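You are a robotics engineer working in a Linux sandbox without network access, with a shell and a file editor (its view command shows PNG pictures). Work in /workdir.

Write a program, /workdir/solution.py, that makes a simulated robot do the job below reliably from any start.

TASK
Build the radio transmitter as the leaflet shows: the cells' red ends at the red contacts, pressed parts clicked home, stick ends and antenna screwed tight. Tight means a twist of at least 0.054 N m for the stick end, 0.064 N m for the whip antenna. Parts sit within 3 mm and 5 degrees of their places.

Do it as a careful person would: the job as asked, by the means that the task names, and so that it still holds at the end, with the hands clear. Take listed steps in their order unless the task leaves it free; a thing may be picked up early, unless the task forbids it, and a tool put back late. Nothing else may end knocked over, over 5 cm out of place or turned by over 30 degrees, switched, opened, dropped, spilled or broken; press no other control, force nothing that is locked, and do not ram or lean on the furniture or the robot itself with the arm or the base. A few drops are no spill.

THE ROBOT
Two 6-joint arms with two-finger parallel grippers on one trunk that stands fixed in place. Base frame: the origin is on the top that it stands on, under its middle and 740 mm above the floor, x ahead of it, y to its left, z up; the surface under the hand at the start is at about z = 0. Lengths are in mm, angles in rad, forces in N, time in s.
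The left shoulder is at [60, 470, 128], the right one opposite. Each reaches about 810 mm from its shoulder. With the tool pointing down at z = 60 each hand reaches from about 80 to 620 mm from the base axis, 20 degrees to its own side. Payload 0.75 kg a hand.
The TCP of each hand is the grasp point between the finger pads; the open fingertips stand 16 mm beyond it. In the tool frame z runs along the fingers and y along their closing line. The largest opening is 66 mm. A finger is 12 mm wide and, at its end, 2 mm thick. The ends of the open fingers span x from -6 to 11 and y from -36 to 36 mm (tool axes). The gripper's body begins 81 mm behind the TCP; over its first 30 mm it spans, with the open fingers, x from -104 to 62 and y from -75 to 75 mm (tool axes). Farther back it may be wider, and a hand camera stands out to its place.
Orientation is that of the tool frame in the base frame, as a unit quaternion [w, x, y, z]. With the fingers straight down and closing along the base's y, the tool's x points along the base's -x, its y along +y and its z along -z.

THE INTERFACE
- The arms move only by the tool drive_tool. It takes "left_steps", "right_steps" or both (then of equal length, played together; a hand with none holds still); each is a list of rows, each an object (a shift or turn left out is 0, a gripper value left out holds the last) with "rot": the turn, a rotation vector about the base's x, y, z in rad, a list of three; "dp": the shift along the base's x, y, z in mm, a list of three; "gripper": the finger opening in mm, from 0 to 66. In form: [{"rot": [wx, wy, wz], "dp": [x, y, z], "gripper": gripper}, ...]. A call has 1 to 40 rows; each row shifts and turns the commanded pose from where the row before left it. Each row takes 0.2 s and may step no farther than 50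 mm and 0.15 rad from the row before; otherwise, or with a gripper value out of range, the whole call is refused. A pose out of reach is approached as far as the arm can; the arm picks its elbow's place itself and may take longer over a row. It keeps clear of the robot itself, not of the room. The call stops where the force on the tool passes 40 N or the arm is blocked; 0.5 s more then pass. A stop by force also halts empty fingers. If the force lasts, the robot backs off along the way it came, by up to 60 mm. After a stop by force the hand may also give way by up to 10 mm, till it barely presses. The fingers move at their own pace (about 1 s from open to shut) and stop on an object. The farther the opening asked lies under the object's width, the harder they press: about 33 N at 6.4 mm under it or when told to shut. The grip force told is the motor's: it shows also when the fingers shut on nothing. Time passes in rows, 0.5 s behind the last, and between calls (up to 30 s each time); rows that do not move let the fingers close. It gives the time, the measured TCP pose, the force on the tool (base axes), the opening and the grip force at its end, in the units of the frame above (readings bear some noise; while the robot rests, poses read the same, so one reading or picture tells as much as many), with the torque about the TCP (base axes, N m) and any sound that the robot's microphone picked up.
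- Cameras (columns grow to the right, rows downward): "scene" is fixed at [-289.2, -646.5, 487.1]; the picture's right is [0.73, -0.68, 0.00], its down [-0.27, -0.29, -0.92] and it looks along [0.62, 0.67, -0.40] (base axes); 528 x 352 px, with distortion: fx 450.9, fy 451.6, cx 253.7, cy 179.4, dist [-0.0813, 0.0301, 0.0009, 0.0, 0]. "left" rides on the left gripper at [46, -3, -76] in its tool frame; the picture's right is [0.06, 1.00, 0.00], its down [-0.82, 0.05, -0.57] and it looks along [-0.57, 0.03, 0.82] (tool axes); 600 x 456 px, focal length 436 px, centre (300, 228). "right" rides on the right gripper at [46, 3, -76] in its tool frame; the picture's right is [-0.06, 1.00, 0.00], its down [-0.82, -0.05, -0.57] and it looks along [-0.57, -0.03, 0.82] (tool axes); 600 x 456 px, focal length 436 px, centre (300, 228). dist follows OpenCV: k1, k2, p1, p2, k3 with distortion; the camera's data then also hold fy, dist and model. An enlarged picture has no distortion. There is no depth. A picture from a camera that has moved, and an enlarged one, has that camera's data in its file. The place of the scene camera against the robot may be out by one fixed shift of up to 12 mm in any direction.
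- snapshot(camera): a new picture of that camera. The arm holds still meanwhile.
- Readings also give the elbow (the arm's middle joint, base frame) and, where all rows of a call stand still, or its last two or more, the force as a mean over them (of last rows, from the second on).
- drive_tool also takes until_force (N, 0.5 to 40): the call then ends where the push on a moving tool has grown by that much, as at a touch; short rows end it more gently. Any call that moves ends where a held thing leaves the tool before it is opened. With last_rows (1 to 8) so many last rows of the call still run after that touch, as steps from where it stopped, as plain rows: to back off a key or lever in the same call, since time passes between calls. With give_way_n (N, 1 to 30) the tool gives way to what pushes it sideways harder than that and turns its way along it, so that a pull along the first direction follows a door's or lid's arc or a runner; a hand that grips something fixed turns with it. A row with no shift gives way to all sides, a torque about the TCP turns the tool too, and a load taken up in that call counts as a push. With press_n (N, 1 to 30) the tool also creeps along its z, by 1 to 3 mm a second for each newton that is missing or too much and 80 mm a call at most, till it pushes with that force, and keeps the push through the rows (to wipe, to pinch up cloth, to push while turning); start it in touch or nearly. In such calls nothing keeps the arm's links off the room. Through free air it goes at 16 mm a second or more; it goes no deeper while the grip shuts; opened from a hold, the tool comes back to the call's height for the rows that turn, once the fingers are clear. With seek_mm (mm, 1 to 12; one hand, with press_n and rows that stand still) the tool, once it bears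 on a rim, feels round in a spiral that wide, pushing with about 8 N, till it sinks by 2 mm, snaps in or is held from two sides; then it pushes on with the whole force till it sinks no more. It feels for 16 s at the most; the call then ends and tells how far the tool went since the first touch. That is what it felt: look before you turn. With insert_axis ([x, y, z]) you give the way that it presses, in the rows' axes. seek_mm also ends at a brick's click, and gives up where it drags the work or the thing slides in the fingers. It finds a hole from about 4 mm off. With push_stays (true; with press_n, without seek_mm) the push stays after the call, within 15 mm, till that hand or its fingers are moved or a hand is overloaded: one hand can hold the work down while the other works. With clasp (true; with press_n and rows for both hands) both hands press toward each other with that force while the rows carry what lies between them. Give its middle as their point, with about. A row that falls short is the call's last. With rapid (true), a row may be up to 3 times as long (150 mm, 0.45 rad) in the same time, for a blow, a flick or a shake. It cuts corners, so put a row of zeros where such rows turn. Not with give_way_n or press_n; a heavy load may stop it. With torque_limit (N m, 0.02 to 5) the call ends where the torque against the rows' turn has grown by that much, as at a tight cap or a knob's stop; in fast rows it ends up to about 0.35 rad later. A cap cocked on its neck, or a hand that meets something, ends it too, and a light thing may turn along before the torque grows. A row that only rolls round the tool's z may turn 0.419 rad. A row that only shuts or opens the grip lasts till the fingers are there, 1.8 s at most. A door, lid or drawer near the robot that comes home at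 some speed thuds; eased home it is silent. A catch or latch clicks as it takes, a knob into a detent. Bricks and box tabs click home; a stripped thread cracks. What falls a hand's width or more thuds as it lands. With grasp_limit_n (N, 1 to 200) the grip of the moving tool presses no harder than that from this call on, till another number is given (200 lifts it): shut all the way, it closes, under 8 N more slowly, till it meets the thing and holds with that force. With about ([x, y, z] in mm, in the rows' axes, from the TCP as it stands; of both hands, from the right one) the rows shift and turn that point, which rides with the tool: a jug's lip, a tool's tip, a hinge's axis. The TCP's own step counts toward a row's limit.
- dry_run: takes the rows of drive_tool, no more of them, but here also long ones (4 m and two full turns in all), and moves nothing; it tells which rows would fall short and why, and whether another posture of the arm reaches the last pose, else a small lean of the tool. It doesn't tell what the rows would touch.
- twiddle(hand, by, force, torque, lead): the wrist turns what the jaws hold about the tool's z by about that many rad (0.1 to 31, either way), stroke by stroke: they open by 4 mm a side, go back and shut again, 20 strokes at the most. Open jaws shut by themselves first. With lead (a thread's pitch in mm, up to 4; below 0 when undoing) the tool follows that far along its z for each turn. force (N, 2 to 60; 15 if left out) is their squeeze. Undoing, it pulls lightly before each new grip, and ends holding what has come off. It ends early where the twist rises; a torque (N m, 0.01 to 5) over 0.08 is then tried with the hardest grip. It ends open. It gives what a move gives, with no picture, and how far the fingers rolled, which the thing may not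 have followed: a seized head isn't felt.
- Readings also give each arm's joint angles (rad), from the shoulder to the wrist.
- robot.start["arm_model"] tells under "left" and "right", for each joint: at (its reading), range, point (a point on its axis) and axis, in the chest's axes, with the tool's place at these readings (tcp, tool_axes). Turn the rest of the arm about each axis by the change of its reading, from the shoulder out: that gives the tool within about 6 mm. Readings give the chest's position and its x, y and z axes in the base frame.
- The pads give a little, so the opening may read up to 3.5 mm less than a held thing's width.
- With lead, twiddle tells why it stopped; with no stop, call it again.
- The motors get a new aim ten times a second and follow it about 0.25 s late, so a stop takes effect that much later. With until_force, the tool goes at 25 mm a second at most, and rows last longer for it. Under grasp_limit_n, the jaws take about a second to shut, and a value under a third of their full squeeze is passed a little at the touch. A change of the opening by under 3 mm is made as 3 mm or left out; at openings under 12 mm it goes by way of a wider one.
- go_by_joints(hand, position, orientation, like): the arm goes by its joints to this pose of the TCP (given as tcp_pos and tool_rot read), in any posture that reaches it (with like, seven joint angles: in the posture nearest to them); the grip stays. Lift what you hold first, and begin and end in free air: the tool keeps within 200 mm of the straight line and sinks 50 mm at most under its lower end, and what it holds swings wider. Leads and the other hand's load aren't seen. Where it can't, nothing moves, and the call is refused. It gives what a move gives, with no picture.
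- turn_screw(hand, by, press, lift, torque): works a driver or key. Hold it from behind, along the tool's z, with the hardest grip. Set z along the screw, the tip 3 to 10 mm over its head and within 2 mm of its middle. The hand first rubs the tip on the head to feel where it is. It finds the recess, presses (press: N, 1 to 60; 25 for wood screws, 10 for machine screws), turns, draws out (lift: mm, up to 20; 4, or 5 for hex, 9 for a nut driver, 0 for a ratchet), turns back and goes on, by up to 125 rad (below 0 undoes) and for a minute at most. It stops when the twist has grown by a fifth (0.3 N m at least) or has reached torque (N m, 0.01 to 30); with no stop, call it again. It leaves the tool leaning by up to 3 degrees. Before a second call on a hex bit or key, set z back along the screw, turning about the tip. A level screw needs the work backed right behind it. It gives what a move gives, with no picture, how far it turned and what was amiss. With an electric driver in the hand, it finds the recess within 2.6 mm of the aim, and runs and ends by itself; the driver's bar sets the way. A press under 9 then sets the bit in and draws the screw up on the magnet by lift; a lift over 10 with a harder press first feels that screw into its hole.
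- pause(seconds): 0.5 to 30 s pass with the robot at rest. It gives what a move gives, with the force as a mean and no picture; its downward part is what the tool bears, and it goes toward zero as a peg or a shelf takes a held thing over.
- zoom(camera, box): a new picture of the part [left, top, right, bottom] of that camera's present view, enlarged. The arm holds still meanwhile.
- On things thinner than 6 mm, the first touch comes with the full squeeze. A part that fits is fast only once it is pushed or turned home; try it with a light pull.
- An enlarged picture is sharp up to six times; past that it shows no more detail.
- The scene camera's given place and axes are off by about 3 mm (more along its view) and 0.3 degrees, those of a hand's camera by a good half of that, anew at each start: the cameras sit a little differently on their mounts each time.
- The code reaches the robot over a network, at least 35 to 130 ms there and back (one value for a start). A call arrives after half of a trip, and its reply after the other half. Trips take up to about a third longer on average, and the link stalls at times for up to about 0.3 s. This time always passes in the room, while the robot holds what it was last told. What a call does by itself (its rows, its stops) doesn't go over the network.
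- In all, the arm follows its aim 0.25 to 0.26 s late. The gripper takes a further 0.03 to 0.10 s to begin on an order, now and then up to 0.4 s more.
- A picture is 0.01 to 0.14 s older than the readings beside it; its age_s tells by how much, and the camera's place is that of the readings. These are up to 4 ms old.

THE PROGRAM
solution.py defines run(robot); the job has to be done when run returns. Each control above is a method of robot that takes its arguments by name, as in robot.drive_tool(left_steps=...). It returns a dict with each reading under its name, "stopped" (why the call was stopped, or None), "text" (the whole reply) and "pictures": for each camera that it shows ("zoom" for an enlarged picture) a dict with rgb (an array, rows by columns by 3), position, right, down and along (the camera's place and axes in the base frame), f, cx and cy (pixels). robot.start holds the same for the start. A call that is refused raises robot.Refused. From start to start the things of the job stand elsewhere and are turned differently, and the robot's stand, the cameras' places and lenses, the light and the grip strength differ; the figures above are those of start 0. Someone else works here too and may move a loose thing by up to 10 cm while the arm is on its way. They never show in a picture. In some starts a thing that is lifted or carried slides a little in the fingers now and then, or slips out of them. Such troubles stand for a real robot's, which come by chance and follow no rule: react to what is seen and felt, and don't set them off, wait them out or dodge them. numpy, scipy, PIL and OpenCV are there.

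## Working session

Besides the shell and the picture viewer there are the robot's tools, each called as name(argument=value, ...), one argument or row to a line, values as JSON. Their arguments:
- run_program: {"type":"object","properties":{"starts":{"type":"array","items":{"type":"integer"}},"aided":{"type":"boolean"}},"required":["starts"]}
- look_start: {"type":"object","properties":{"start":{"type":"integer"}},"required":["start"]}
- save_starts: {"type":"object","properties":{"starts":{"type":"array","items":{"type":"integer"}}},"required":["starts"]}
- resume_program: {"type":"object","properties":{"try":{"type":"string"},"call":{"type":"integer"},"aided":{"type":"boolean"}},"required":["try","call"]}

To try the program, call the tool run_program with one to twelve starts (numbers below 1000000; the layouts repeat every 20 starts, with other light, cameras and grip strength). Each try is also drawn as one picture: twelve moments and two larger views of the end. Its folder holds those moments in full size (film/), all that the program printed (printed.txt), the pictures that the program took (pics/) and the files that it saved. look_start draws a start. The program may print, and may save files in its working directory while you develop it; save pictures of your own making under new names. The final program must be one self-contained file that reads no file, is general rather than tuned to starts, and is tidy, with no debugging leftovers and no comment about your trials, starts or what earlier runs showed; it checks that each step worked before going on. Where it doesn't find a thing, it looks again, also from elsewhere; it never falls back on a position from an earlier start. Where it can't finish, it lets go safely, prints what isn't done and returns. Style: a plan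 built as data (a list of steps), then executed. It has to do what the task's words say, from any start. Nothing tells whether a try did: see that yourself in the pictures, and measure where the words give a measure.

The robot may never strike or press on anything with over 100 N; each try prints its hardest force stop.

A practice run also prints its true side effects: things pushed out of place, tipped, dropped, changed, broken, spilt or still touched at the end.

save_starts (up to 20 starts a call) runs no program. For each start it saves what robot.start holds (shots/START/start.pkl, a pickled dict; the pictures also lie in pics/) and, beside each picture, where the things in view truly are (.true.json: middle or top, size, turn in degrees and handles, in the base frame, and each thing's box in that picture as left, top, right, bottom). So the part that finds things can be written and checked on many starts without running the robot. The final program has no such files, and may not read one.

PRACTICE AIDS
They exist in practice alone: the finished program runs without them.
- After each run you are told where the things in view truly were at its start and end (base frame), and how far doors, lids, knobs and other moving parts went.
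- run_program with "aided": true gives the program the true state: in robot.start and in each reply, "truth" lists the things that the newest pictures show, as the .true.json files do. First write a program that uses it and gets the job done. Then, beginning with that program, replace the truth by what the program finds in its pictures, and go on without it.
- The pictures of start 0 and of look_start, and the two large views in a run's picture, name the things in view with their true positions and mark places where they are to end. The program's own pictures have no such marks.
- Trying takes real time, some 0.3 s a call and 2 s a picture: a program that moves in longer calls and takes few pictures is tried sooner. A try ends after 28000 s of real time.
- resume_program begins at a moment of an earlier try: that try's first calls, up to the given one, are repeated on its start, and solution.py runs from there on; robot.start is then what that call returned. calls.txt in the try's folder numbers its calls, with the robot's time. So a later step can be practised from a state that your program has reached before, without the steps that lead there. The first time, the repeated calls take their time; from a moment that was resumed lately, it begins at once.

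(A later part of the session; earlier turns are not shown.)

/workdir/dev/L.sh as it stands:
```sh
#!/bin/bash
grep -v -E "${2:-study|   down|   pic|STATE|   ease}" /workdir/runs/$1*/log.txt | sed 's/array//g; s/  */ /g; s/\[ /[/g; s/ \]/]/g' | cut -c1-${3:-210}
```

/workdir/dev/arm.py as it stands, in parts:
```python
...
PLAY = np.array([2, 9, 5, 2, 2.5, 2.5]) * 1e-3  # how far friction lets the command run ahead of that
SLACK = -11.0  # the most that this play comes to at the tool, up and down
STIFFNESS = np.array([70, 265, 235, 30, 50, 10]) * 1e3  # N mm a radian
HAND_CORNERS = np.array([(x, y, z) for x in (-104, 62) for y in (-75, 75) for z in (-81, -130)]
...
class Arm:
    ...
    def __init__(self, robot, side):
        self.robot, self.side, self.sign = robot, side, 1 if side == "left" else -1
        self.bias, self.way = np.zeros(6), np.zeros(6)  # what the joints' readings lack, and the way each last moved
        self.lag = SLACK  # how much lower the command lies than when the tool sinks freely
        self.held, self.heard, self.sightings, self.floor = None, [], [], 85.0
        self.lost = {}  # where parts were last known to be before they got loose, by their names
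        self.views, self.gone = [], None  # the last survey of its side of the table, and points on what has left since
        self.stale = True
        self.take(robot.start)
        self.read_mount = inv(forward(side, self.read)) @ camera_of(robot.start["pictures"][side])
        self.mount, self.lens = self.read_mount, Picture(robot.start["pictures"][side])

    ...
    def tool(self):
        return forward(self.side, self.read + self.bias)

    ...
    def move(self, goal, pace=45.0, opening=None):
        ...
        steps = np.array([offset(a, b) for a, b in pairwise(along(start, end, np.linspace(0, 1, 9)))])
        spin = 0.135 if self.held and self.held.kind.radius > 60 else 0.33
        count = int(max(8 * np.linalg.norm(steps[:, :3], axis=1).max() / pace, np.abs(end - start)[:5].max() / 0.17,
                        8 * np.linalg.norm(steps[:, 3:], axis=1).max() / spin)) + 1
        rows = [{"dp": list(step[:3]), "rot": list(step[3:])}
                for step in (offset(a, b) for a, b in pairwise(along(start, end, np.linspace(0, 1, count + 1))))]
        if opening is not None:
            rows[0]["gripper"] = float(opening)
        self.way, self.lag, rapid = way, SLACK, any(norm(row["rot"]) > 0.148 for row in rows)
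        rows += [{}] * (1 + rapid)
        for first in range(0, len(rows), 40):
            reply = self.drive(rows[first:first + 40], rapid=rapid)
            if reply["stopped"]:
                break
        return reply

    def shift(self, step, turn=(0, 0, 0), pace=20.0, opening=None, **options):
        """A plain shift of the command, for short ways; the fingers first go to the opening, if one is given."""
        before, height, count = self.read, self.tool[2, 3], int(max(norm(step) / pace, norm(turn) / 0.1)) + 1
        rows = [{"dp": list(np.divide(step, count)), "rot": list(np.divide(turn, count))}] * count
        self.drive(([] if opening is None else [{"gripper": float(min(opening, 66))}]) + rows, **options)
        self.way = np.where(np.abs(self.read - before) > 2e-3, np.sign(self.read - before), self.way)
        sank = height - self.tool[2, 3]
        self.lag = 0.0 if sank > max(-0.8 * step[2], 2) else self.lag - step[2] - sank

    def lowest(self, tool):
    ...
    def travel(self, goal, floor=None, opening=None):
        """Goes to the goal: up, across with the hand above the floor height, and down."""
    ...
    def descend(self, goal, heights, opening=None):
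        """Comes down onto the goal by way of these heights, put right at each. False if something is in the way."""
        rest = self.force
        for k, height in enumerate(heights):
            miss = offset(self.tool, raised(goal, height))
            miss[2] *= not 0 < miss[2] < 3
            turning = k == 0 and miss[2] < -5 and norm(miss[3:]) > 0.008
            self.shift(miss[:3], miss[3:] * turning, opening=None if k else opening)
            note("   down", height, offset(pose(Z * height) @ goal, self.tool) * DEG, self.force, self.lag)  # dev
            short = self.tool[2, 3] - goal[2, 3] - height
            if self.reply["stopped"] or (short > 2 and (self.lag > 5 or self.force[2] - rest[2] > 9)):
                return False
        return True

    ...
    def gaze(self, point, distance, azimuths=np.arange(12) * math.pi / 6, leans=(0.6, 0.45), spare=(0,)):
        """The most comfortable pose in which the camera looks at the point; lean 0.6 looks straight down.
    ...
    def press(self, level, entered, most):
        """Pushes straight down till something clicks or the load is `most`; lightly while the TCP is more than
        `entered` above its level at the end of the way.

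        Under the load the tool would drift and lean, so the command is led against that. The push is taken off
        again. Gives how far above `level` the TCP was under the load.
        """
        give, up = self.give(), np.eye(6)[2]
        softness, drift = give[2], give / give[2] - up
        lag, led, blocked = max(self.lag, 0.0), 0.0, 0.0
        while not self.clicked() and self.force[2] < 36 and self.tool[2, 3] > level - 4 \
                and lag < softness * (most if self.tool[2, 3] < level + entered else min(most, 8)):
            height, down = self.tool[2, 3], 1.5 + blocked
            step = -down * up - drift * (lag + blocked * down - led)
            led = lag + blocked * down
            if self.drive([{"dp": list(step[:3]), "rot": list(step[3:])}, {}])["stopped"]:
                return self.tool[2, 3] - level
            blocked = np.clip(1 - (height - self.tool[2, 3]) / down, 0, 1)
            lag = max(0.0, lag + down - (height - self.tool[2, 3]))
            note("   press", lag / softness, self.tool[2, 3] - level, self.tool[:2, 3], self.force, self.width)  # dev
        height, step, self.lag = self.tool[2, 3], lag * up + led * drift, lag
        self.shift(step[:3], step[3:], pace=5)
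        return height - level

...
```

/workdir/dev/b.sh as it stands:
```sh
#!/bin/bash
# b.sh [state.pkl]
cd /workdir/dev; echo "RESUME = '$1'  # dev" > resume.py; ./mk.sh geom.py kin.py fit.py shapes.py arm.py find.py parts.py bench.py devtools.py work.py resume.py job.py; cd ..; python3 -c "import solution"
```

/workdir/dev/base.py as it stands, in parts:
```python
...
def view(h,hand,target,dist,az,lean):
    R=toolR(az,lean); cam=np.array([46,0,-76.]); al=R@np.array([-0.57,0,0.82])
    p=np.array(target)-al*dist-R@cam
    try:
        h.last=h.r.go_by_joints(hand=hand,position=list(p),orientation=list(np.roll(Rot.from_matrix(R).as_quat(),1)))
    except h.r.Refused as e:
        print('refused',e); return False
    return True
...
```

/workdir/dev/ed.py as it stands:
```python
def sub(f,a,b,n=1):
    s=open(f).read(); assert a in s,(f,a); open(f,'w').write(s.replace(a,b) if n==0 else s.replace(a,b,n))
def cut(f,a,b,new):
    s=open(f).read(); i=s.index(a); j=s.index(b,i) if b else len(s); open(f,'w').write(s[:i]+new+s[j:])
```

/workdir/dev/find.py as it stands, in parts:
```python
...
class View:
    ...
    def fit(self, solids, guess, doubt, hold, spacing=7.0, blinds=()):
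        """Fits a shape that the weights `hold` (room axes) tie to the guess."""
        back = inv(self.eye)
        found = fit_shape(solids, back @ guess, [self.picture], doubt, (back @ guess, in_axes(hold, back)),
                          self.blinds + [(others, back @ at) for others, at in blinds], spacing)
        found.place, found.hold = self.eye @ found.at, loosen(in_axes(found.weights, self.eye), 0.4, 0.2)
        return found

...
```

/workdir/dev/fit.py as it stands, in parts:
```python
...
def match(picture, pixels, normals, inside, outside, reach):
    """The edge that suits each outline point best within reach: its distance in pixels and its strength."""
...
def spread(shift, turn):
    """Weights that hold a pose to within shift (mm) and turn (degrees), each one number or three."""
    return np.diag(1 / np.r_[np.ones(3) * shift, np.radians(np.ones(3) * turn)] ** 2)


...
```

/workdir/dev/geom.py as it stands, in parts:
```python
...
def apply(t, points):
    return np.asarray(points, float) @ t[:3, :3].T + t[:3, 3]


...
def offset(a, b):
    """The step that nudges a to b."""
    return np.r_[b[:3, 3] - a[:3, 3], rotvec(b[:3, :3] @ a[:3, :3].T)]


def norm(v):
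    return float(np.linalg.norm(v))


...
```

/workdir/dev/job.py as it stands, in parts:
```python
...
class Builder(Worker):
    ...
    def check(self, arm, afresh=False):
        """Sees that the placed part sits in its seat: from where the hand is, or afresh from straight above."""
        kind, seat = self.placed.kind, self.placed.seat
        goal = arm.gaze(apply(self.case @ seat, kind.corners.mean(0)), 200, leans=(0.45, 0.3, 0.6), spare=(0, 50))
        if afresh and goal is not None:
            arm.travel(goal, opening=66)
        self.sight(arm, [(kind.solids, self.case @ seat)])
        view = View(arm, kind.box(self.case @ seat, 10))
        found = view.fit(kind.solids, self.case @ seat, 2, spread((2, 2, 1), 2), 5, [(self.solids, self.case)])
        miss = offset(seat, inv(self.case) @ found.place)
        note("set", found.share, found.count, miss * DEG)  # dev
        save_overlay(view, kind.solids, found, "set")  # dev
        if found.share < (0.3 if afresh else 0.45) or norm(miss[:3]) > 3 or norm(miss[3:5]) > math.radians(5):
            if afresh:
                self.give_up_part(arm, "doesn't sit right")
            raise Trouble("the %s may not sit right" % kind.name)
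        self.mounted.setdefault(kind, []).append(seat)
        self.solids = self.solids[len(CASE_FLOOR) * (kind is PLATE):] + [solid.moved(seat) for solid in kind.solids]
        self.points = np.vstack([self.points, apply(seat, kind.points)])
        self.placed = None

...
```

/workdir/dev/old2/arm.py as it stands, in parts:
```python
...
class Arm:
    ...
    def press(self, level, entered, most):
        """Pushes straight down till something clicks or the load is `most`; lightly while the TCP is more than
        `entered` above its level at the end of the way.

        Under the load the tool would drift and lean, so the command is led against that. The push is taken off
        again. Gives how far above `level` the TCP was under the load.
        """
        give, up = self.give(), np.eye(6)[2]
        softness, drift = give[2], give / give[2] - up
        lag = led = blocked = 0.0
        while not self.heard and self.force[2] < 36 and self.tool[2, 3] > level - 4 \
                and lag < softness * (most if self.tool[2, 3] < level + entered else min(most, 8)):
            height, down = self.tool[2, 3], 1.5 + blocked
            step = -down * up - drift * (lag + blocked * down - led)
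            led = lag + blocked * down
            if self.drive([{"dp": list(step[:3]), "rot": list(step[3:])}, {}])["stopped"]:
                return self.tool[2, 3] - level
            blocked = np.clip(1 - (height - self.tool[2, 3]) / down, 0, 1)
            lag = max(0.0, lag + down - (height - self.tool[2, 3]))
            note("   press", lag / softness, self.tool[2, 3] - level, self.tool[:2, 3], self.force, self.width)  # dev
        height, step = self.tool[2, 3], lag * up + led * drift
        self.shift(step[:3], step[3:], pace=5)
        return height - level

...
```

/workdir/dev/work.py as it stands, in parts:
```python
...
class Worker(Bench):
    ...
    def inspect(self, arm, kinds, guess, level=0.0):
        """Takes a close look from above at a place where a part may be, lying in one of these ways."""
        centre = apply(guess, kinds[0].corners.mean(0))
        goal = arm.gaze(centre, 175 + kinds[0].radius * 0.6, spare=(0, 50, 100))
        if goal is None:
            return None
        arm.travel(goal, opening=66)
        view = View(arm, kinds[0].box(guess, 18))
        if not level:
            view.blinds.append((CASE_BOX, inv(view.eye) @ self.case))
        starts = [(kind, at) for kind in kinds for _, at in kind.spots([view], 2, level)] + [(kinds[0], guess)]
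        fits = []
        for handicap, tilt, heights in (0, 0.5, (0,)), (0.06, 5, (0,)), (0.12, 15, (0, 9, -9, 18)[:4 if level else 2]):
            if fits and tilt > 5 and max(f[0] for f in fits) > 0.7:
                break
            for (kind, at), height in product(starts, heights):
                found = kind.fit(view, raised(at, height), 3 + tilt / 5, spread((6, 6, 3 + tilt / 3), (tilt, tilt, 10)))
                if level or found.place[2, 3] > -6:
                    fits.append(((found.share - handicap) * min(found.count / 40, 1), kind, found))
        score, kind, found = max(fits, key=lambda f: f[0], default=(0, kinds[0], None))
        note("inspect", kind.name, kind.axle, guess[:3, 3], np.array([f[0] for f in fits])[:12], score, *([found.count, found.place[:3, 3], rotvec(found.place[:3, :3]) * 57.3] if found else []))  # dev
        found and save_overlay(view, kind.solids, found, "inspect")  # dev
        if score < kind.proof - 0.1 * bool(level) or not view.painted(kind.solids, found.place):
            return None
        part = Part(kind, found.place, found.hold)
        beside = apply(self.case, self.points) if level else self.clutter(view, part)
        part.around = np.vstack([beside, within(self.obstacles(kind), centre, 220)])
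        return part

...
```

run_program(
  starts=[41],
)

```text
start 41: the program ran to its end; ended at 1016 s after 874 calls; force stops 0; side effects: none; picture: runs/032_start41/film.png
truly, at the start (base frame, mm): transmitter case middle [235.0, -2.0, 22.0], turned -127.0 degrees; red gimbal middle [364.0, -188.0, 28.0], turned -91.0 degrees; blue gimbal middle [362.0, -268.0, 28.0], turned -91.0 degrees; face plate middle [300.0, 261.0, 19.0], turned -85.0 degrees; radio module middle [206.0, 190.0, 14.0], turned -130.0 degrees; stick end middle [294.0, -174.0, 16.0], turned -91.0 degrees; trim knob middle [275.0, -312.0, 13.0], turned -26.0 degrees; round cell middle [191.0, -277.0, 15.0], turned -80.0 degrees; stick end middle [262.0, -207.0, 12.0], turned 73.0 degrees; trim knob middle [431.0, -348.0, 8.0], turned 24.0 degrees; round cell middle [208.0, -353.0, 18.0], turned 31.0 degrees; whip antenna middle [361.0, -334.0, 40.0], turned -91.0 degrees; transmitter leaflet middle [537.0, -95.0, 133.0], turned -88.0 degrees; face plate tray middle [265.0, 257.0, 7.0], turned -85.0 degrees; gimbal tray middle [293.0, -252.0, 8.0], turned -91.0 degrees
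truly, at the end (base frame, mm): transmitter case middle [254.0, -19.0, 22.0], turned 179.0 degrees; red gimbal middle [303.0, -40.0, 28.0], turned -1.0 degrees; blue gimbal middle [204.0, -39.0, 28.0], turned -2.0 degrees; face plate middle [254.0, -19.0, 36.0], turned 179.0 degrees; screen middle [254.0, 17.0, 39.0], turned -1.0 degrees; stick end middle [204.0, -39.0, 52.0], turned -92.0 degrees; trim knob middle [179.0, -72.0, 43.0], turned 15.0 degrees; stick end middle [303.0, -40.0, 52.0], turned -68.0 degrees; trim knob middle [327.0, -74.0, 43.0], turned 21.0 degrees; whip antenna middle [253.0, -73.0, 71.0], turned -81.0 degrees; face plate tray middle [265.0, 257.0, 7.0], turned -85.0 degrees; gimbal tray middle [290.0, -257.0, 8.0], turned -92.0 degrees; transmitter leaflet middle [537.0, -95.0, 133.0], turned -88.0 degrees
second cell: the cell may not sit right
the transmitter is built
```

```bash
cd /workdir; dev/L.sh 032 "study|   down|   pic|STATE|   press|   twist|SAID.*(snap|stopped)|candidates|painted|sight \[0.[6-9][0-9]?\]|gripped" 170 | sed 's/^inspect \(.*\) \[[^]]*\] \([-0-9.]* [0-9]* \[\)/inspect \1 \2/'; grep painted runs/032*/log.txt | tr -d '\n ' | sed 's/painted//g'
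```

```text
===== look round with the left hand real 0 cpu 0 sim 0
case? left 0.38 0.82 343 [231.85 6.82 10.4] -129.24
===== look round with the right hand real 39 cpu 1 sim 30.3
case? right 0.37 0.87 367 [239.86 8.78 3.05] -126.15
align right [-19.34 -1.53 0.] [-1.2 -1.11] 0.76 [0. 0.11 0.26 0.92 1.22 1.44]
===== set the case within reach real 75 cpu 4 sim 57.5
case ease 4.95 [236.62 -3.2 0.15] -127.6
case goal 255.0 -20.0 180.01 28.99 48.0
case grasp 0.12 right [-31. 64.5 35.] [1. 0. 0.]
hover [7. 7.] 0.7 279 [-0.33 -0.21 -0.35 0.04 0.06 0.05] [236.29 -3.42 -0.19] [-0.04 0.07 -127.55]
set down [0.73 -0.73 -1.66 0.5 0.2 -0.05] [-0.8 -1.2 -1.9] stopped in row 10 (right hand): the force on the tool changed by as much as was asked; the commanded pose now l
case? right 0.46 0.81 330 [256.89 -20.79 -0.08] 179.72
case? left 0.46 0.83 348 [257.49 -18.83 0.35] 179.65
case? left 0.46 0.84 349 [257.47 -19.11 0.54] 179.66
case ease 19.94 [257.37 -19.29 0.19] 179.68
===== first cell real 133 cpu 7 sim 101.0
case? right 0.46 0.81 335 [256.9 -21.05 -0.06] 179.89
inspect cell 9 [203.36 -356.25 3.] 0.77 106 [202.01 -355.33 5.38] [-1.58 5.85 30.2]
choose -0.23 17.7 [-3. 0. 20.] [-1. 0. 0.] [1. 0. 0.] pick alone 0.33
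spot 0.72 [348. -450. 0.]
hover [6.75 7.] 0.6 76 [1.07 -0.09 1.04 0.17 -0.3 0.14] [203.08 -355.42 6.42] [-1.5 5.51 30.34]
set down [-0.42 -0.59 -4.86 -0.16 0.15 -0.54] [-1.5 -1.1 -0.5] stopped in row 10 (right hand): the force on the tool changed by as much as was asked; the commanded pose n
inspect cell 9 [347.47 -450.62 0.] 0.96 92 [343.55 -451.16 -3.5] [-0.02 -0.02 -90.43]
choose 0.39 17.7 [3. -0. 20.] [1. 0. 0.] [1. 0. 0.] pick alone 0.36
hover [7. 7.] 0.96 141 [1.05 0.19 1.11 0.59 -0.01 -0.23] [344.6 -450.96 -2.39] [0.45 0.44 -90.65]
in hand 0.69 124 [1.18 -0.3 -0.27 -0.25 -0.19 -0.03] [-2.2 -0.27 20.12] 16.7
in hand 0.7 127 [0.11 -0.21 -0.16 -0.09 0.15 0.23] [-2.09 -0.48 19.96] 16.7
 aim [-0.68 -0.08 -21.31 -0.56 0.06 0.37]
pressed 0.18 ['snap']
set 0.55 114 [-0.46 -0.16 -0.07 -0.17 -0.13 -0.66]
===== second cell real 249 cpu 12 sim 176.3
inspect cell 9 [189.54 -278.72 3.] 0.76 74 [185.2 -278.48 2.63] [0.01 0.01 -80.53]
choose -0.48 17.7 [-7.05 0. 20.24] [-0.97 0. -0.25] [1. 0. 0.] pick alone 0.29
spot 0.69 [348. -450. 0.]
hover [7. 7.] 0.5 66 [0.8 0.42 0.99 -0.25 -0.04 -0.07] [186. -278.06 3.62] [-0.17 -0.2 -80.6]
set down [1.7 0.54 -3.65 0.02 -0.4 -0.43] [0.6 -0.1 5.4] None
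inspect cell 9 [349.64 -449.46 0.] 0.94 96 [343.88 -448. -2.84] [-0.39 -0.39 -89.93]
choose 0.29 17.7 [-7.05 0. 20.24] [-0.97 0. -0.25] [1. 0. 0.] pick alone 0.36
hover [7. 7.] 1.0 150 [0.75 -0.27 0.88 -0.51 0. -0.18] [344.62 -448.27 -1.96] [-0.79 -0.79 -90.11]
in hand 0.86 149 [0.36 -0.22 -0.71 0.12 1.27 0.42] [-1.32 -0.19 19.64] 16.8
in hand 0.82 143 [-0.02 0.02 0.03 -0.02 0.04 0.01] [-1.34 -0.17 19.68] 16.8
 aim [-0.95 -1.27 -22.95 0.52 0.19 0.07]
pressed 0.86 ['snap']
set 0.87 173 [-2.9 -0.06 2.84 -0.25 0.13 0.15]
TROUBLE second cell the cell may not sit right
case? right 0.44 0.79 321 [256.62 -20.67 -0.2] 180.0
case ease 20.52 [256.62 -20.67 -0.2] 180.0
set 0.73 121 [-0.42 0.13 0.42 0.05 0.58 0.21]
===== radio module real 374 cpu 16 sim 254.3
case? left 0.47 0.84 339 [256.94 -19.52 0.31] 179.83
inspect radio module 0.0 [209.93 190.22 3.] 0.98 92 [210.01 189.32 3.77] [-0. 0.02 49.03]
choose 0.38 34.1 [3. 0. 25.5] [-1. 0. 0.] [-1. 0. 0.] pick alone 0.36
hover [7. 7.] 0.99 209 [0.35 -0.08 0.63 -0.07 0.13 0.05] [210.36 189.24 4.39] [-0.01 0.17 49.07]
in hand 0.98 278 [0.44 -0.24 -1.89 -0.14 1.4 0.15] [3.86 -0.2 24.54] 32.8
in hand 0.99 274 [0. 0.02 0. -0.14 0. -0.06] [3.86 -0.18 24.54] 32.8
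 aim [0.85 1.23 -15.64 0.04 -0.12 0.01]
pressed 3.98 []
in hand 0.97 271 [0.03 -0.03 -0.05 0.1 0.07 0.07] [3.89 -0.21 24.48] 32.8
in hand 0.97 271 [-0.02 0.01 0.06 -0.04 0.04 -0.01] [3.88 -0.19 24.54] 32.8
 aim [-0.45 -0.22 -13.44 1.73 0.4 -0.12]
pressed -1.46 ['snap']
set 0.96 185 [-0.42 -0.01 -1.13 -0.15 -0.89 0.]
===== red gimbal real 466 cpu 21 sim 312.9
case? right 0.56 0.78 319 [256.14 -19.29 -0.18] 179.68
inspect red gimbal 0.0 [363.91 -189.61 3.] 0.85 230 [364.65 -191.19 3.5] [-0.05 0.17 -1.61]
choose 0.41 45.8 [0. -3. 27.] [-0. 1. 0.] [-0. -1. 0.] pick alone 0.36
hover [7. 7.] 0.86 350 [-0.13 0.34 0.17 0.61 0.05 -0.1] [364.52 -190.85 3.67] [0.56 0.22 -1.7]
in hand 0.83 408 [0.43 -0.26 -0.64 -0.12 -0.03 0.02] [3.32 -0.35 25.52] 44.9
sight [0.63 0.63 0.63] 186 [-0.93 -0.73 -0.53 -0.06 0.05 0.15]
in hand 0.65 316 [-0.1 -0.01 -0.17 -0.01 -0.3 0.1] [3.22 -0.36 25.35] 44.9
 aim [-0.15 0.01 -13.76 0.25 0.36 0.27]
pressed -0.74 []
set 0.8 364 [-0.31 -0.44 -0.97 0.16 -0.29 -0.06]
===== blue gimbal real 553 cpu 25 sim 370.4
inspect blue gimbal 0.0 [360.91 -272.11 3.] 0.89 247 [361.14 -271.31 2.85] [-0.02 0.14 -1.63]
choose 0.34 45.8 [0. -6.87 25.76] [-0. 0.97 0.25] [-0. -1. 0.] pick alone 0.35
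hover [7. 7.] 0.81 325 [-0.15 0.62 0.33 0.29 0.08 0.01] [361. -270.69 3.18] [0.27 0.23 -1.62]
in hand 0.64 333 [-0.07 -0.37 -0.83 0.01 -0.69 -0.2] [0.02 -0.38 25.23] 44.9
in hand 0.62 320 [0.02 0.02 -0.02 -0.01 0.05 -0.06] [0.05 -0.36 25.22] 44.9
 aim [-0.29 -0.55 -13.53 0.26 -0.02 0.43]
pressed -0.66 []
set 0.68 347 [0.57 0.39 -0.77 -0.33 -0.31 0.02]
===== face plate real 613 cpu 27 sim 406.6
case? left 0.51 0.72 359 [256.31 -18.4 0.12] 179.31
inspect face plate 0.0 [304.74 261.42 11.] 0.96 397 [305.27 259.56 13.71] [-0.08 0.09 -85.33]
choose 0.45 24 [0. 0. 22.] [-0. 1. 0.] [1. 0. 0.] pick alone 0.34
hover [7. 7.] 0.87 224 [0.35 -0.32 -0.13 -0.03 0.08 0.04] [305.62 259.24 13.58] [-0.16 0.13 -85.3]
in hand 0.91 231 [1.56 -0.33 -0.73 0.13 0.03 -0.12] [1.54 -0.28 20.98] 23.1
in hand 0.91 232 [-0.02 0. 0.01 0.04 0. 0.02] [1.53 -0.28 20.99] 23.1
 aim [1.33 -0.07 -13.97 -0.05 0.06 0.58]
pressed -0.53 ['snap']
set 0.88 180 [-0.39 -0.08 0.21 -0.22 -0.27 -0.53]
===== screen real 710 cpu 29 sim 465.6
inspect screen 0.0 [189.15 296.63 3.] 1.0 184 [187.97 295.9 4.53] [0.01 0.02 94.77]
choose 0.42 58 [0. -3. 21.5] [-0. 1. 0.] [1. 0. 0.] pick alone 0.36
hover [4. 4.] 0.99 295 [0.73 -1.19 0.49 -0.02 0.33 -0.09] [188.7 294.71 5.02] [0.27 0.28 94.68]
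in hand 0.89 331 [0.12 -0.31 -0.75 -0.06 2.33 -0.11] [3.42 -0.2 20.54] 56.8
sight [1.] 131 [0.46 -0.05 0.43 0.02 0.05 -0.5]
in hand 0.83 306 [0.06 -0. -0.06 0.01 0.51 0.] [3.49 -0.2 20.47] 56.8
 aim [0.45 1.97 -11.97 0.5 0.27 -0.65]
pressed -1.02 ['snap']
set 0.66 206 [0.42 0.46 0.36 2.68 -1.01 0.83]
===== first trim knob real 772 cpu 31 sim 503.9
case? right 0.63 0.9 204 [255.51 -19.42 0.52] 179.3
inspect trim knob 0.0 [425.37 -353.75 3.] 0.89 117 [426.97 -352.94 0.94] [0.08 -0.03 -2.98]
choose 0.15 17 [-3. -0. 20.] [1. 0. 0.] [-1. 0. 0.] pick alone 0.11
hover [7. 7.] 0.82 218 [-0.72 0.82 -3.38 -0.04 -0.16 5.52] [426.25 -352.12 -2.44] [0.04 -0.19 2.54]
in hand 0.67 152 [1.03 -0.28 -0.9 -0.1 -1.38 0.08] [3.91 -0.3 18.88] 14.8
sight [0.56 0.57 0.57] 86 [-0.09 -0.34 -0.19 0.03 -0.03 0.09]
in hand 0.7 160 [0.2 0.04 -0.35 -0.27 -0.16 -0.05] [4.1 -0.26 18.53] 14.8
sight [0.63 0.63 0.63] 83 [-0.19 -0.03 -0.2 0.04 -0.02 0.05]
 aim [0.2 1.25 -15.89 0.19 -0.07 0.]
pressed -1.31 ['snap']
set 0.68 202 [0.19 -0.34 -0.62 -0.13 -1.29 0.1]
===== second trim knob real 843 cpu 34 sim 547.1
inspect trim knob 0.0 [273.26 -314.84 3.] 0.77 136 [274.78 -313.5 4.05] [-0.01 0. 2.72]
choose 0.32 17 [0.4 -0.97 20.24] [0.37 -0.9 -0.25] [-0.71 -0.71 0.] pick alone 0.36
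hover [7. 7.] 0.7 140 [-0.6 -0.27 -0.25 0.38 0.13 0.05] [274.17 -313.77 3.8] [0.37 0.12 2.77]
in hand 0.65 78 [-0.31 -0.27 -0.07 -0.04 -0.39 -0.05] [3.62 -0.3 19.55] 15.7
in hand 0.7 87 [0.06 0.02 -0.08 -0.64 0.36 0.12] [3.68 -0.28 19.46] 15.7
 aim [0.89 -0.37 -15.48 0.37 0.24 0.]
pressed 0.47 ['snap']
set 0.77 163 [-0.63 0.24 0.69 -0.89 -1.14 0.07]
===== first stick end real 904 cpu 35 sim 580.3
inspect stick end 6 [262.71 -210.85 3.] 0.84 100 [263.41 -210.52 3.] [0. 0. 165.02]
ends [0.006, 0.271] [263.22 -210.76 3.67] 165.02
lean grasp 16.0 0.03
spot 0.71 [294. -270. 0.]
hover [7. 7.] 0.96 100 [-0.11 0.34 0. 0. 0. -0.01] [263.1 -210.42 3.67] [0. 0. -15.]
set down [-0.03 0.69 2.54 -0.01 -0.06 -0.04] [1.5 -0.1 1.8] stopped in row 7 (right hand): the force on the tool changed by as much as was asked; the commanded pose now l
inspect stick end 6 [293.98 -269.31 0.] 0.89 100 [294.52 -269.15 3.] [0. 0. 157.08]
ends [0.041, 0.278] [294.37 -270. 3.89] 157.08
lean grasp 16.0 0.19
spot 0.72 [296.26 -264.54 9.85]
hover [7. 7.] 0.87 100 [0.05 1.39 0. 0. 0. 0.02] [294.42 -268.6 3.89] [0. 0. -22.92]
set down [-0.33 -0.58 3.09 -0.21 -0.14 -0.24] [0.9 1.6 -0.2] stopped in row 7 (right hand): the force on the tool changed by as much as was asked; the commanded pose now 
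inspect stick end 0.0 [293.73 -270.64 0.] 0.85 111 [293.83 -273.16 4.16] [-0. 0. 0.17]
choose 0.42 12 [-2.12 2.12 23.] [0.71 -0.71 0.] [-0.38 -0.92 0.] pick alone 0.36
hover [7. 7.] 0.81 148 [-0.04 -0.38 0.12 0.3 0.05 -0.8] [293.79 -273.54 4.29] [0.3 0.06 -0.63]
in hand 0.73 82 [-0.11 -0.23 -0.83 -0.34 0.26 0.02] [2.96 -0.33 22.31] 11.2
in hand 0.87 92 [0.04 0.05 -0.02 -0.15 0.07 -0.02] [3. -0.27 22.29] 11.2
 aim [0.04 0.36 -16.3 -0.1 0.29 -0.]
pressed 1.04 []
regrip 11.1 [0.45 -0.23 -1.01 1.49 -0.32 -0.05]
regrip 10.8 [0.06 -0.41 -1.61 1.21 -0.75 -0.02]
regrip 10.8 [0.41 0.35 -1.14 1.62 -0.82 0.17]
tight? 16.22 0.02 0.0
regrip 10.8 [0.44 -0.41 -1.65 1.12 -0.96 -0.11]
tight? 20.27 0.02 0.1
set 0.7 117 [0.72 0.63 0.36 -0.36 0. -0.1]
===== second stick end real 1240 cpu 40 sim 761.9
inspect stick end 0.0 [296.98 -176.23 3.] 0.97 103 [294.83 -176.71 3.32] [-0.12 0.14 -0.25]
choose 0.3 12 [2.77 -1.15 23.] [-0.92 0.38 0.] [-1. 0. 0.] pick alone 0.36
hover [7. 7.] 0.63 121 [0.02 0.06 1.31 -0.23 0.11 0.29] [294.85 -176.65 4.63] [-0.35 0.25 0.04]
in hand 0.85 82 [-0.65 -0.14 -0.6 -0.91 0.3 0.] [2.26 -0.2 22.26] 10.6
in hand 0.87 86 [0.11 0. -0.41 -0.13 -0.24 0.03] [2.36 -0.2 21.85] 10.6
 aim [-0.47 0.81 -15.46 -1.17 0.72 0.]
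pressed 0.52 []
regrip 11.3 [0.54 -0.46 -1.03 1.26 -0.88 0.35]
regrip 11.3 [0.17 -1.05 -0.67 1.29 -0.75 0.24]
regrip 10.8 [0.06 -1.18 -0.04 1.3 -0.61 0.02]
regrip 10.8 [0.44 -0.71 0.3 0.67 -0.31 -0.08]
tight? 18.92 0.04 0.01
tight? 20.27 0.04 0.05
tight? 21.62 0.04 0.11
set 0.66 158 [-0.37 0.3 -0.34 0.28 0.11 -0.2]
===== whip antenna real 1493 cpu 44 sim 890.5
inspect whip antenna 0.0 [360.66 -336.56 3.] 1.0 46 [358.55 -339.79 1.25] [-0.13 0.22 -6.64]
choose 0.43 15.3 [0. -3. 19.5] [-0. 1. 0.] [-1. 0. 0.] pick alone 0.35
hover [7. 7.] 0.92 122 [-0.1 -0.67 1.52 0.14 -0.06 -2.55] [358.45 -340.46 2.77] [0.01 0.17 -9.2]
in hand 0.89 102 [0.38 -0.15 -0.61 -0.29 1.58 0.01] [3.38 -0.11 18.72] 13.4
in hand 0.84 97 [0.87 0.07 0.01 -0.07 0.87 0.04] [4.25 -0.04 18.73] 13.4
 aim [-0.54 -2.37 -16.13 -0.77 0.15 -0.]
pressed 2.07 []
regrip 13.3 [-0.05 -0.9 -1.98 1.07 -0.61 0.14]
regrip 13.3 [-0.7 -0.68 -1.22 1. -0.79 0.24]
regrip 13.2 [-0.01 -0.18 -1.18 1.29 -0.72 0.41]
regrip 13.2 [-0.06 -0.17 -0.82 1.32 -0.95 0.09]
tight? 18.93 0.02 0.1
set 0.9 137 [-0.52 -0.62 -0.62 0.5 -0.51 0.01]
===== end real 1680 cpu 47 sim 1016.4
[1.0.99][1.0.95][0.980.86][0.990.96][0.99][1.0.84][1.0.86][1.][1.1.][0.99][1.][1.][1.][1.][1.][0.940.93]
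```

```bash
cd /workdir; awk '/===== radio/,/===== red/' runs/032*/log.txt | sed 's/array//g; s/  */ /g; s/\[ /[/g; s/ \]/]/g' | grep -E "down|press|sight|aim" | cut -c1-120 | head -60; grep -c "" runs/032*/calls.txt; python3 - <<'E'
import re,numpy as np
L=open('/workdir/runs/032_start41/log.txt').read().splitlines()
# lateral error at the last fine step before each press
for i,l in enumerate(L):
    if l.startswith('   press') and L[i-1].startswith('   down'):
        j=i-1
        while L[j].startswith('   down'): j-=1
        print(' | '.join(' '.join(re.sub(r'[\[\]]',' ',x).split()[1:5]) for x in L[j+1:i]))
E
```

```text
 down 15 [0.53 0.42 0.54 0.26 -0.24 -0.29] [-0.1 -1. 3.1] 0.0
 down 5 [0.44 0.46 -0.29 0.22 -0.25 -0.41] [1. -0.5 3.] 0.0
 down 0 [0.97 -0.48 0.95 0.14 -0.3 -0.41] [0.8 -0.6 4.4] 0.95
sight [0.77] 383 [-0.25 0.05 -0.24 -0.05 0.05 0.02]
 down 25 [-1.69 1.2 -7.4 0.51 0.6 0.01] [3. -6.9 0.9] 0.0
 down 17 [-1.18 -0.06 0.68 0.19 0.35 -0.01] [-3.2 7.4 -1.9] 0.68
 down 11 [-0.94 -1.39 5.12 -0.21 0.21 -0.05] [-0.2 -1.6 2.5] 5.79
sight [0.85] 398 [-0.01 0.09 0.01 -0.01 0.05 -0.03]
 aim [0.85 1.23 -15.64 0.04 -0.12 0.01]
 down 8.5 [-0.78 -1.06 2.37 -0.27 0.07 -0.] [1.1 -0.8 2.7] 8.16
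 press 3.65 6.45 [258.77 -31.98] [-4.4 8.8 -0.7] 32.8
 press 4.41 6.06 [259.33 -33.38] [1.2 -2.6 2.5] 32.8
 press 4.81 4.39 [258.83 -32.45] [-0.3 -1.5 1.6] 32.8
 press 5.67 3.88 [258.92 -32.35] [-2.9 4.9 4.] 32.8
 press 7.26 3.95 [258.96 -32.24] [1. -4.5 10.3] 32.8
 press 9.02 3.98 [259. -32.42] [-3.5 4.9 7.7] 32.8
pressed 3.98 []
sight [0.77] 393 [0.32 0.07 -0.13 -0.01 -0. 0.05]
 down 25 [0.29 -0.22 8.41 -0.82 -0.04 0.15] [3.1 -10.9 0.5] -2.59
 down 17 [0.42 -0.86 6.64 -1.5 -0.29 0.09] [3.8 -5.5 0.7] 4.05
 down 11 [-0.07 0.24 2.59 -1.77 -0.39 0.04] [0.9 -2.7 3.3] 6.64
sight [0.85] 402 [-0.08 -0.01 0.21 -0.06 0.04 -0.05]
 aim [-0.45 -0.22 -13.44 1.73 0.4 -0.12]
 down 8.5 [0.02 0.22 1.61 -1.91 -0.47 0.08] [1.9 -1.2 2.9] 8.25
 down 7.6 [-0.17 -0.05 0.92 -1.9 -0.46 0.06] [0. 1.7 2.2] 9.17
 down 4.5 [-0.01 0.03 0.75 -1.98 -0.49 0.06] [0.6 -1.4 2.8] 0.0
 down 2.5 [-0.16 0.61 -0.5 -1.98 -0.49 0.06] [-0.2 -0.6 3.6] 0.0
 press 0.0 0.16 [259.89 -34.19] [2. -3.2 5.1] 32.8
 press 0.9 -0.04 [259.95 -34.31] [2. -3.8 7.8] 32.8
 press 2.43 -0.22 [259.86 -34.52] [3. -4.8 8.9] 32.8
 press 4.11 -0.21 [259.92 -34.53] [1.2 -3.5 12.7] 32.8
 press 5.82 -0.25 [259.97 -34.58] [1.2 -0.2 10.3] 32.8
 press 7.53 -0.27 [259.92 -34.46] [2.8 -7.3 14.7] 32.8
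 press 9.34 -0.16 [259.93 -34.48] [-1.9 5.1 13.8] 32.8
 press 11.06 -0.18 [259.85 -34.41] [1.4 -2.6 17.3] 32.8
 press 12.6 -0.45 [260.13 -34.52] [-1.9 4.7 17.] 32.8
 press 13.56 -1.46 [260.02 -34.38] [2.8 -6.8 20.7] 32.9
pressed -1.46 ['snap']
sight [0.78] 500 [-0.83 1.23 -0.14 -0.04 -0. -0.36]
874
19.5 0.61 0.12 0.5 | 18.6 0.18 -0.64 -1.12 | 17.8 0.08 -0.74 -0.81 | 17.2 0.47 -0.76 -1.65 | 16.7 0.41 -0.81 -1.1 | 15.5 0.03 -0.6 0.01 | 13.5 -0.61 -0.05 -0.26
19.5 1.52 0.46 -0.72 | 18.6 0.68 0.35 -0.79 | 17.8 -0.98 -0.38 -1.82 | 17.2 -1.16 -0.46 -1.49 | 16.7 -1.16 -0.46 -0.99 | 15.5 -0.47 0.79 2.19 | 13.5 0.87 1.59 3.37
8.5 -0.78 -1.06 2.37
8.5 0.02 0.22 1.61 | 7.6 -0.17 -0.05 0.92 | 4.5 -0.01 0.03 0.75 | 2.5 -0.16 0.61 -0.5
11.5 -0.34 -0.66 -1.32 | 10.6 -0.53 -1.02 -1.68 | 9.8 -0.49 -1.18 -2.98 | 9.2 0.25 0.3 -2.24 | 7.5 0.33 0.36 -0.53 | 5.5 0.51 0.71 1.34
11.5 -0.43 -0.07 -0.03 | 10.6 -0.46 -0.08 0.23 | 7.5 -0.07 0.47 -0. | 5.5 -0.57 -0.36 0.15
11.5 -0.84 -0.59 0.3 | 10.6 -0.86 -0.56 -0.85 | 9.8 -1. 0.19 -1.64 | 9.2 -0.74 0.4 -1.49 | 8.7 -0.01 0.66 -1.25 | 7.5 -0.03 0.51 -1.16 | 5.5 0.16 0.01 0.04
7.5 -0.31 -1.19 -0.6 | 6.6 -0.44 -0.43 -0.59 | 5.8 -0.32 -0.11 -0.4 | 3.5 0.14 0.95 -0.12 | 1.5 0.39 0.7 0.39
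12.5 0.53 -0.15 -0.04 | 11.6 0.23 0.06 0.1 | 8.5 -0.01 0.24 0.86 | 6.5 -0.11 0.55 -0.32
12.5 0.16 0.25 -0.38 | 11.6 0.06 0.09 -0.05 | 8.5 -0.04 -0.52 -0.43 | 6.5 0.49 0.02 0.08
12.5 0.66 -0.32 0.04 | 11.6 0.84 -0.04 -0.11 | 10.8 0.83 -0.05 0.52 | 10.2 0.16 -0.75 -0.54 | 9.7 -0.4 -0.48 -0.68 | 8.5 -0.47 -0.61 0.32 | 6.5 -0.38 -0.03 -0.45
12.5 -0.22 -0.76 0.92 | 11.6 0.03 -0.15 -0.22 | 8.5 -0. 0.22 -0.26 | 6.5 -0.24 -0.22 -0.3
11.5 0.18 1.84 0.49 | 10.6 -0.6 0.23 -1.21 | 9.8 -0.67 -0.31 -1.44 | 9.2 -0.73 -0.51 -0.96 | 8.7 -0.7 -0.54 -0.57 | 7.5 -0.11 -0.9 -0.02 | 5.5 0.33 -0.3 0.39
```

```bash
cd /workdir/dev; python3 - <<'E'
from ed import *
f='arm.py'
sub(f,'''        self.lag = SLACK  # how much lower the command lies than when the tool sinks freely
''','''        self.glide = []  # the upward force that friction feigns while the tool sinks freely
''')
sub(f,'SLACK = -11.0  # the most that this play comes to at the tool, up and down\n','')
sub(f,'self.way, self.lag, rapid = way, SLACK, any(','self.way, rapid = way, any(')
sub(f,'''        sank = height - self.tool[2, 3]
        self.lag = 0.0 if sank > max(-0.8 * step[2], 2) else self.lag - step[2] - sank
''','''        if height - self.tool[2, 3] > max(-0.85 * step[2], 4):
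            self.glide = self.glide[-6:] + [self.force[2]]

    def load(self):
        """How hard the tool bears on something under it, after a way down."""
        return max(0.0, self.force[2] - np.median(self.glide or [5.0]))
''')
sub(f,'''        rest = self.force
        for k, height''','''        for k, height''')
sub(f,'(short > 2 and (self.lag > 5 or self.force[2] - rest[2] > 9))','(short > 1.8 and self.load() > 6.5)')
sub(f,'self.force, self.lag)  # dev','self.force, self.load())  # dev')
sub(f,'lag, led, blocked = max(self.lag, 0.0), 0.0, 0.0','lag, led, blocked = softness * max(self.load() - 2, 0), 0.0, 0.0')
sub(f,'height, step, self.lag = self.tool[2, 3], lag * up + led * drift, lag','height, step = self.tool[2, 3], lag * up + led * drift')
sub('work.py','found.place[2, 3] > -6','found.place[2, 3] > -9')
sub('job.py','''        found = view.fit(kind.solids, self.case @ seat, 2, spread((2, 2, 1), 2), 5, [(self.solids, self.case)])
''','''        found = max((view.fit(kind.solids, self.case @ seat, doubt, spread((2, 2, 1), 2), 5, [(self.solids, self.case)])
                     for doubt in (1, 2.5)), key=lambda f: f.share - 0.06 * norm(offset(self.case @ seat, f.place)[:3]))
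''')
sub('job.py','''        goal = arm.gaze(apply(self.case @ seat, kind.corners.mean(0)), 200, leans=(0.45, 0.3, 0.6), spare=(0, 50))
        if afresh and goal is not None:
            arm.travel(goal, opening=66)
''','''        if afresh:
            goal = arm.gaze(apply(self.case @ seat, kind.corners.mean(0)), 200, leans=(0.45, 0.3, 0.6), spare=(0, 50))
            arm.travel(arm.tool if goal is None else goal, opening=66)
''')
E
./b.sh; cat > S.sh <<'E'
#!/bin/bash
# short summary of a run's log
for n in "$@"; do d=$(ls -d /workdir/runs/$n*); echo "## $d"; python3 - $d <<'P'
import re,sys
out=[]
for l in open(sys.argv[1]+'/log.txt'):
    l=re.sub(r'\s+',' ',l.replace('array','')).replace('[ ','[').replace(' ]',']').strip()
    w=l.split()
    if not w: continue
    if l.startswith('====='): out.append('\n'+l[6:].replace('real ','r').replace('cpu ','c').replace('sim ','s')+':')
    elif w[0]=='TROUBLE': out.append('!!'+l[8:]+'!!')
    elif w[0]=='inspect':
        m=re.search(r'\] (-?[\d.]+) (\d+) \[([^]]*)\] \[([^]]*)\]$',l)
        out.append('I(%s @%s)'%(m[1],','.join(str(round(float(x))) for x in m[3].split())) if m else 'I(none)')
    elif w[0]=='choose': out.append('C(%s/%s)'%(w[1],w[-1]))
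    elif w[0]=='hover': m=re.match(r'hover \[([^]]*)\] (\S+)',l); out.append('H(%s|%s)'%(m[1],m[2]))
    elif l.startswith('in hand'):
        v=[float(x) for x in re.search(r'\[([^]]*)\]',l)[1].split()]; big=max(map(abs,v[:3]))>2.2 or max(map(abs,v[3:]))>3
        out.append('h'+w[2]+(str(v) if big else ''))
    elif w[0]=='sight':
        m=re.findall(r'\[([^]]*)\]',l); s=max(map(float,m[0].split())); v=[float(x) for x in m[1].split()]
        if s<0.55 or max(map(abs,v[:2]))>2.5: out.append('s%.2f%s'%(s,v[:2]))
    elif w[0]=='pressed': out.append('P'+w[1]+('*' if 'snap' in l else ''))
    elif w[0]=='set' and w[1]!='down': v=[float(x) for x in re.search(r'\[([^]]*)\]',l)[1].split()]; out.append('set%s(%.1f,%.0f°)'%(w[1],sum(x*x for x in v[:3])**.5,sum(x*x for x in v[3:5])**.5))
    elif w[0]=='tight?': out.append('T(%s %s)'%(w[1],w[3]))
    elif w[0] in('align','ends','lean','spot') or l.startswith(('case ease','case goal','travel short')): out.append('{'+l[:70]+'}')
    elif w[0]=='SAID' and 'snap' not in l and 'as much as was asked' not in l: out.append('<'+l[5:110]+'>')
print(' '.join(out))
P
done
E
chmod +x S.sh
```

```text
(no output)
```

run_program(
  starts=[42,43],
)

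```text
start 42: the program ran to its end; ended at 994 s after 873 calls; force stops 0; side effects: none; picture: runs/033_start42/film.png
truly, at the start (base frame, mm): transmitter case middle [202.0, -57.0, 22.0], turned -34.0 degrees; red gimbal middle [341.0, -202.0, 28.0], turned -78.0 degrees; blue gimbal middle [357.0, -280.0, 28.0], turned -78.0 degrees; face plate middle [304.0, 304.0, 18.0], turned 36.0 degrees; screen middle [183.0, 196.0, 12.0], turned 123.0 degrees; radio module middle [223.0, 120.0, 14.0], turned 164.0 degrees; stick end middle [328.0, -166.0, 11.0], turned -85.0 degrees; trim knob middle [430.0, -425.0, 8.0], turned 95.0 degrees; round cell middle [183.0, -214.0, 15.0], turned -132.0 degrees; stick end middle [244.0, -192.0, 11.0], turned -6.0 degrees; trim knob middle [256.0, -338.0, 13.0], turned 59.0 degrees; round cell middle [202.0, -356.0, 14.0], turned -68.0 degrees; whip antenna middle [371.0, -344.0, 40.0], turned -78.0 degrees; transmitter leaflet middle [557.0, -12.0, 133.0], turned -91.0 degrees; face plate tray middle [274.0, 212.0, 7.0], turned -76.0 degrees; gimbal tray middle [286.0, -281.0, 8.0], turned -78.0 degrees
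truly, at the end (base frame, mm): transmitter case middle [262.0, -25.0, 22.0], turned -179.0 degrees; red gimbal middle [312.0, -45.0, 28.0], turned 1.0 degrees; blue gimbal middle [213.0, -46.0, 28.0], turned 180.0 degrees; face plate middle [262.0, -25.0, 36.0], turned -179.0 degrees; screen middle [262.0, 11.0, 39.0], turned -179.0 degrees; stick end middle [213.0, -46.0, 52.0], turned -23.0 degrees; trim knob middle [337.0, -78.0, 43.0], turned 165.0 degrees; stick end middle [312.0, -45.0, 52.0], turned -112.0 degrees; trim knob middle [189.0, -81.0, 43.0], turned 137.0 degrees; whip antenna middle [263.0, -79.0, 71.0], turned -72.0 degrees; gimbal tray middle [282.0, -282.0, 8.0], turned -78.0 degrees; face plate tray middle [274.0, 212.0, 7.0], turned -76.0 degrees
the transmitter is built

start 43: the program ran to its end; ended at 1431 s after 1150 calls; force stops 0; side effects: none; picture: runs/033_start43/film.png
truly, at the start (base frame, mm): transmitter case middle [340.0, 18.0, 22.0], turned -111.0 degrees; red gimbal middle [372.0, -186.0, 28.0], turned -90.0 degrees; blue gimbal middle [289.0, -328.0, 28.0], turned -78.0 degrees; face plate middle [322.0, 282.0, 19.0], turned -104.0 degrees; screen middle [223.0, 354.0, 12.0], turned -104.0 degrees; radio module middle [195.0, 293.0, 14.0], turned -38.0 degrees; stick end middle [268.0, -179.0, 12.0], turned 109.0 degrees; round cell middle [203.0, -178.0, 15.0], turned 76.0 degrees; stick end middle [302.0, -222.0, 16.0], turned -90.0 degrees; trim knob middle [165.0, -366.0, 8.0], turned -44.0 degrees; round cell middle [161.0, -272.0, 9.0], turned -90.0 degrees; whip antenna middle [372.0, -332.0, 40.0], turned -90.0 degrees; transmitter leaflet middle [561.0, 34.0, 133.0], turned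 -94.0 degrees; gimbal tray middle [302.0, -252.0, 8.0], turned -90.0 degrees; face plate tray middle [287.0, 291.0, 7.0], turned -104.0 degrees
truly, at the end (base frame, mm): transmitter case middle [254.0, -23.0, 22.0], turned 179.0 degrees; red gimbal middle [304.0, -43.0, 28.0], turned -1.0 degrees; blue gimbal middle [203.0, -43.0, 28.0], turned -1.0 degrees; face plate middle [254.0, -23.0, 36.0], turned 179.0 degrees; screen middle [254.0, 13.0, 39.0], turned -1.0 degrees; stick end middle [304.0, -43.0, 52.0], turned -89.0 degrees; trim knob middle [327.0, -78.0, 43.0], turned 53.0 degrees; stick end middle [203.0, -43.0, 52.0], turned -46.0 degrees; trim knob middle [179.0, -76.0, 43.0], turned -68.0 degrees; whip antenna middle [253.0, -77.0, 71.0], turned 175.0 degrees; face plate tray middle [287.0, 291.0, 7.0], turned -104.0 degrees; gimbal tray middle [296.0, -257.0, 8.0], turned -91.0 degrees
second cell: the right hand was held up on its way
second cell: the right hand was held up on its way
second cell: the right hand was held up on its way
second cell: the right hand was held up on its way
blue gimbal: the blue gimbal has moved
the transmitter is built
```

```bash
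cd /workdir; dev/S.sh 033 034
```

```text
## /workdir/runs/033_start42
/workdir/runs/033_start43

look round with the left hand r0 c0 s0: 
look round with the right hand r25 c1 s22.5: {align right [-7.79 0.2 -0.01] [-0.73 -0.13] 0.9 [-0. -0.06 -0.07 0.69 } 
set the case within reach r51 c3 s48.4: {case ease -19.88 [193.58 -55.41 -0.14] -34.69} {case goal 255.0 -20.0 180.01 28.99 30.0} H(7. 7.|0.69) {case ease 19.99 [255.13 -21.78 -0.13] -179.68} 
first cell r88 c5 s94.0: I(0.81 @194,-353,6) C(0.32/0.27) H(2.58 7.|0.72) h0.72 h0.68 P-1.36* set0.53(0.6,1°) 
second cell r135 c8 s148.4: I(0.87 @176,-211,6) C(-0.26/-0.04) H(2.52 1.2|0.68) h0.88 h0.89 P0.89* set0.85(0.6,1°) 
radio module r185 c10 s188.2: I(0.73 @215,120,3) C(0.37/0.35) H(7. 6.68|0.97) h0.76 h0.99 P-1.75* set0.73(0.7,1°) 
red gimbal r230 c13 s235.1: <left left hand out of reach, approached as far as the arm can: row 4 (row 4: the arm is stretched; short > I(0.86 @331,-199,6) C(0.41/0.36) H(7. 7.|0.92) h0.84 h0.67 P-0.56 set0.76(0.7,1°) 
blue gimbal r270 c15 s281.9: I(0.85 @349,-278,6) C(0.34/0.36) H(7. 7.|0.82) h0.62 h0.61 P-0.72 set0.58(0.9,1°) 
face plate r322 c17 s320.5: I(1.0 @298,303,12) C(0.45/0.34) H(7. 7.|0.94) h0.97 h1.0 P0.4* set0.99(0.4,0°) 
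screen r390 c20 s375.4: I(0.98 @176,196,4) C(0.37/0.32) H(3.83 4.|0.98) h0.85[0.35, 0.18, -0.8, -0.05, 3.39, -0.11] h0.84 P-0.88* set0.74(0.6,3°) 
first trim knob r439 c22 s414.8: I(0.76 @422,-423,0) C(0.14/0.09) H(7. 7.|0.68) h0.8 h0.76 P-0.59* set0.68(0.1,1°) 
second trim knob r489 c23 s459.2: I(0.84 @248,-338,5) C(0.35/0.36) H(7. 5.72|0.73) h0.73 h0.69 P6.56 h0.67 h0.72 P0.46* set0.71(0.4,1°) 
first stick end r561 c25 s510.8: I(0.91 @235,-192,3) {ends [0.207, 0.258] [234.4 -190.68 3.32] 84.87} {lean grasp -10.0 0.19} {spot 0.53 [150. -144. 0.]} H(5.22 6.86|0.83) I(0.98 @151,-144,0) {ends [0.019] [150.79 -143.88 0.] 156.77} {lean grasp 16.0 0.18} {spot 0.54 [147.74 -138.54 9.85]} H(7. 7.|0.98) I(0.9 @152,-147,0) C(0.27/0.2) H(7. 7.|0.54) h0.86 h0.84 P0.5 T(12.6 0.02) T(20.26 0.14) set0.65(1.0,0°) 
second stick end r771 c30 s694.2: I(0.79 @316,-164,3) {ends [0.09, 0.111] [316.51 -164.64 6.53] 5.42} {lean grasp -1.44 -0.12} {spot 0.67 [258. -288. 0.]} H(1.2 7.|0.93) I(0.93 @259,-287,3) {ends [0.028, 0.079] [258.5 -287.6 4.54] 67.95} {lean grasp 16.0 0.2} {spot 0.71 [258. -282.09 9.85]} H(7. 7.|0.97) I(0.83 @257,-291,4) C(0.32/0.36) H(7. 7.|0.73) h0.72 h0.79 P0.35 T(18.93 0.12) set0.78(0.5,0°) 
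whip antenna r980 c35 s869.1: I(0.92 @363,-341,1) C(0.42/0.35) H(7. 7.|0.73) h0.7 h0.87 P1.87 T(12.6 0.05) T(18.91 0.12) set0.91(0.9,1°) 
end r1157 c39 s994.2:
## ls: cannot access '/workdir/runs/034*': No such file or directory
Traceback (most recent call last):
  File "<stdin>", line 3, in <module>
IndexError: list index out of range
```

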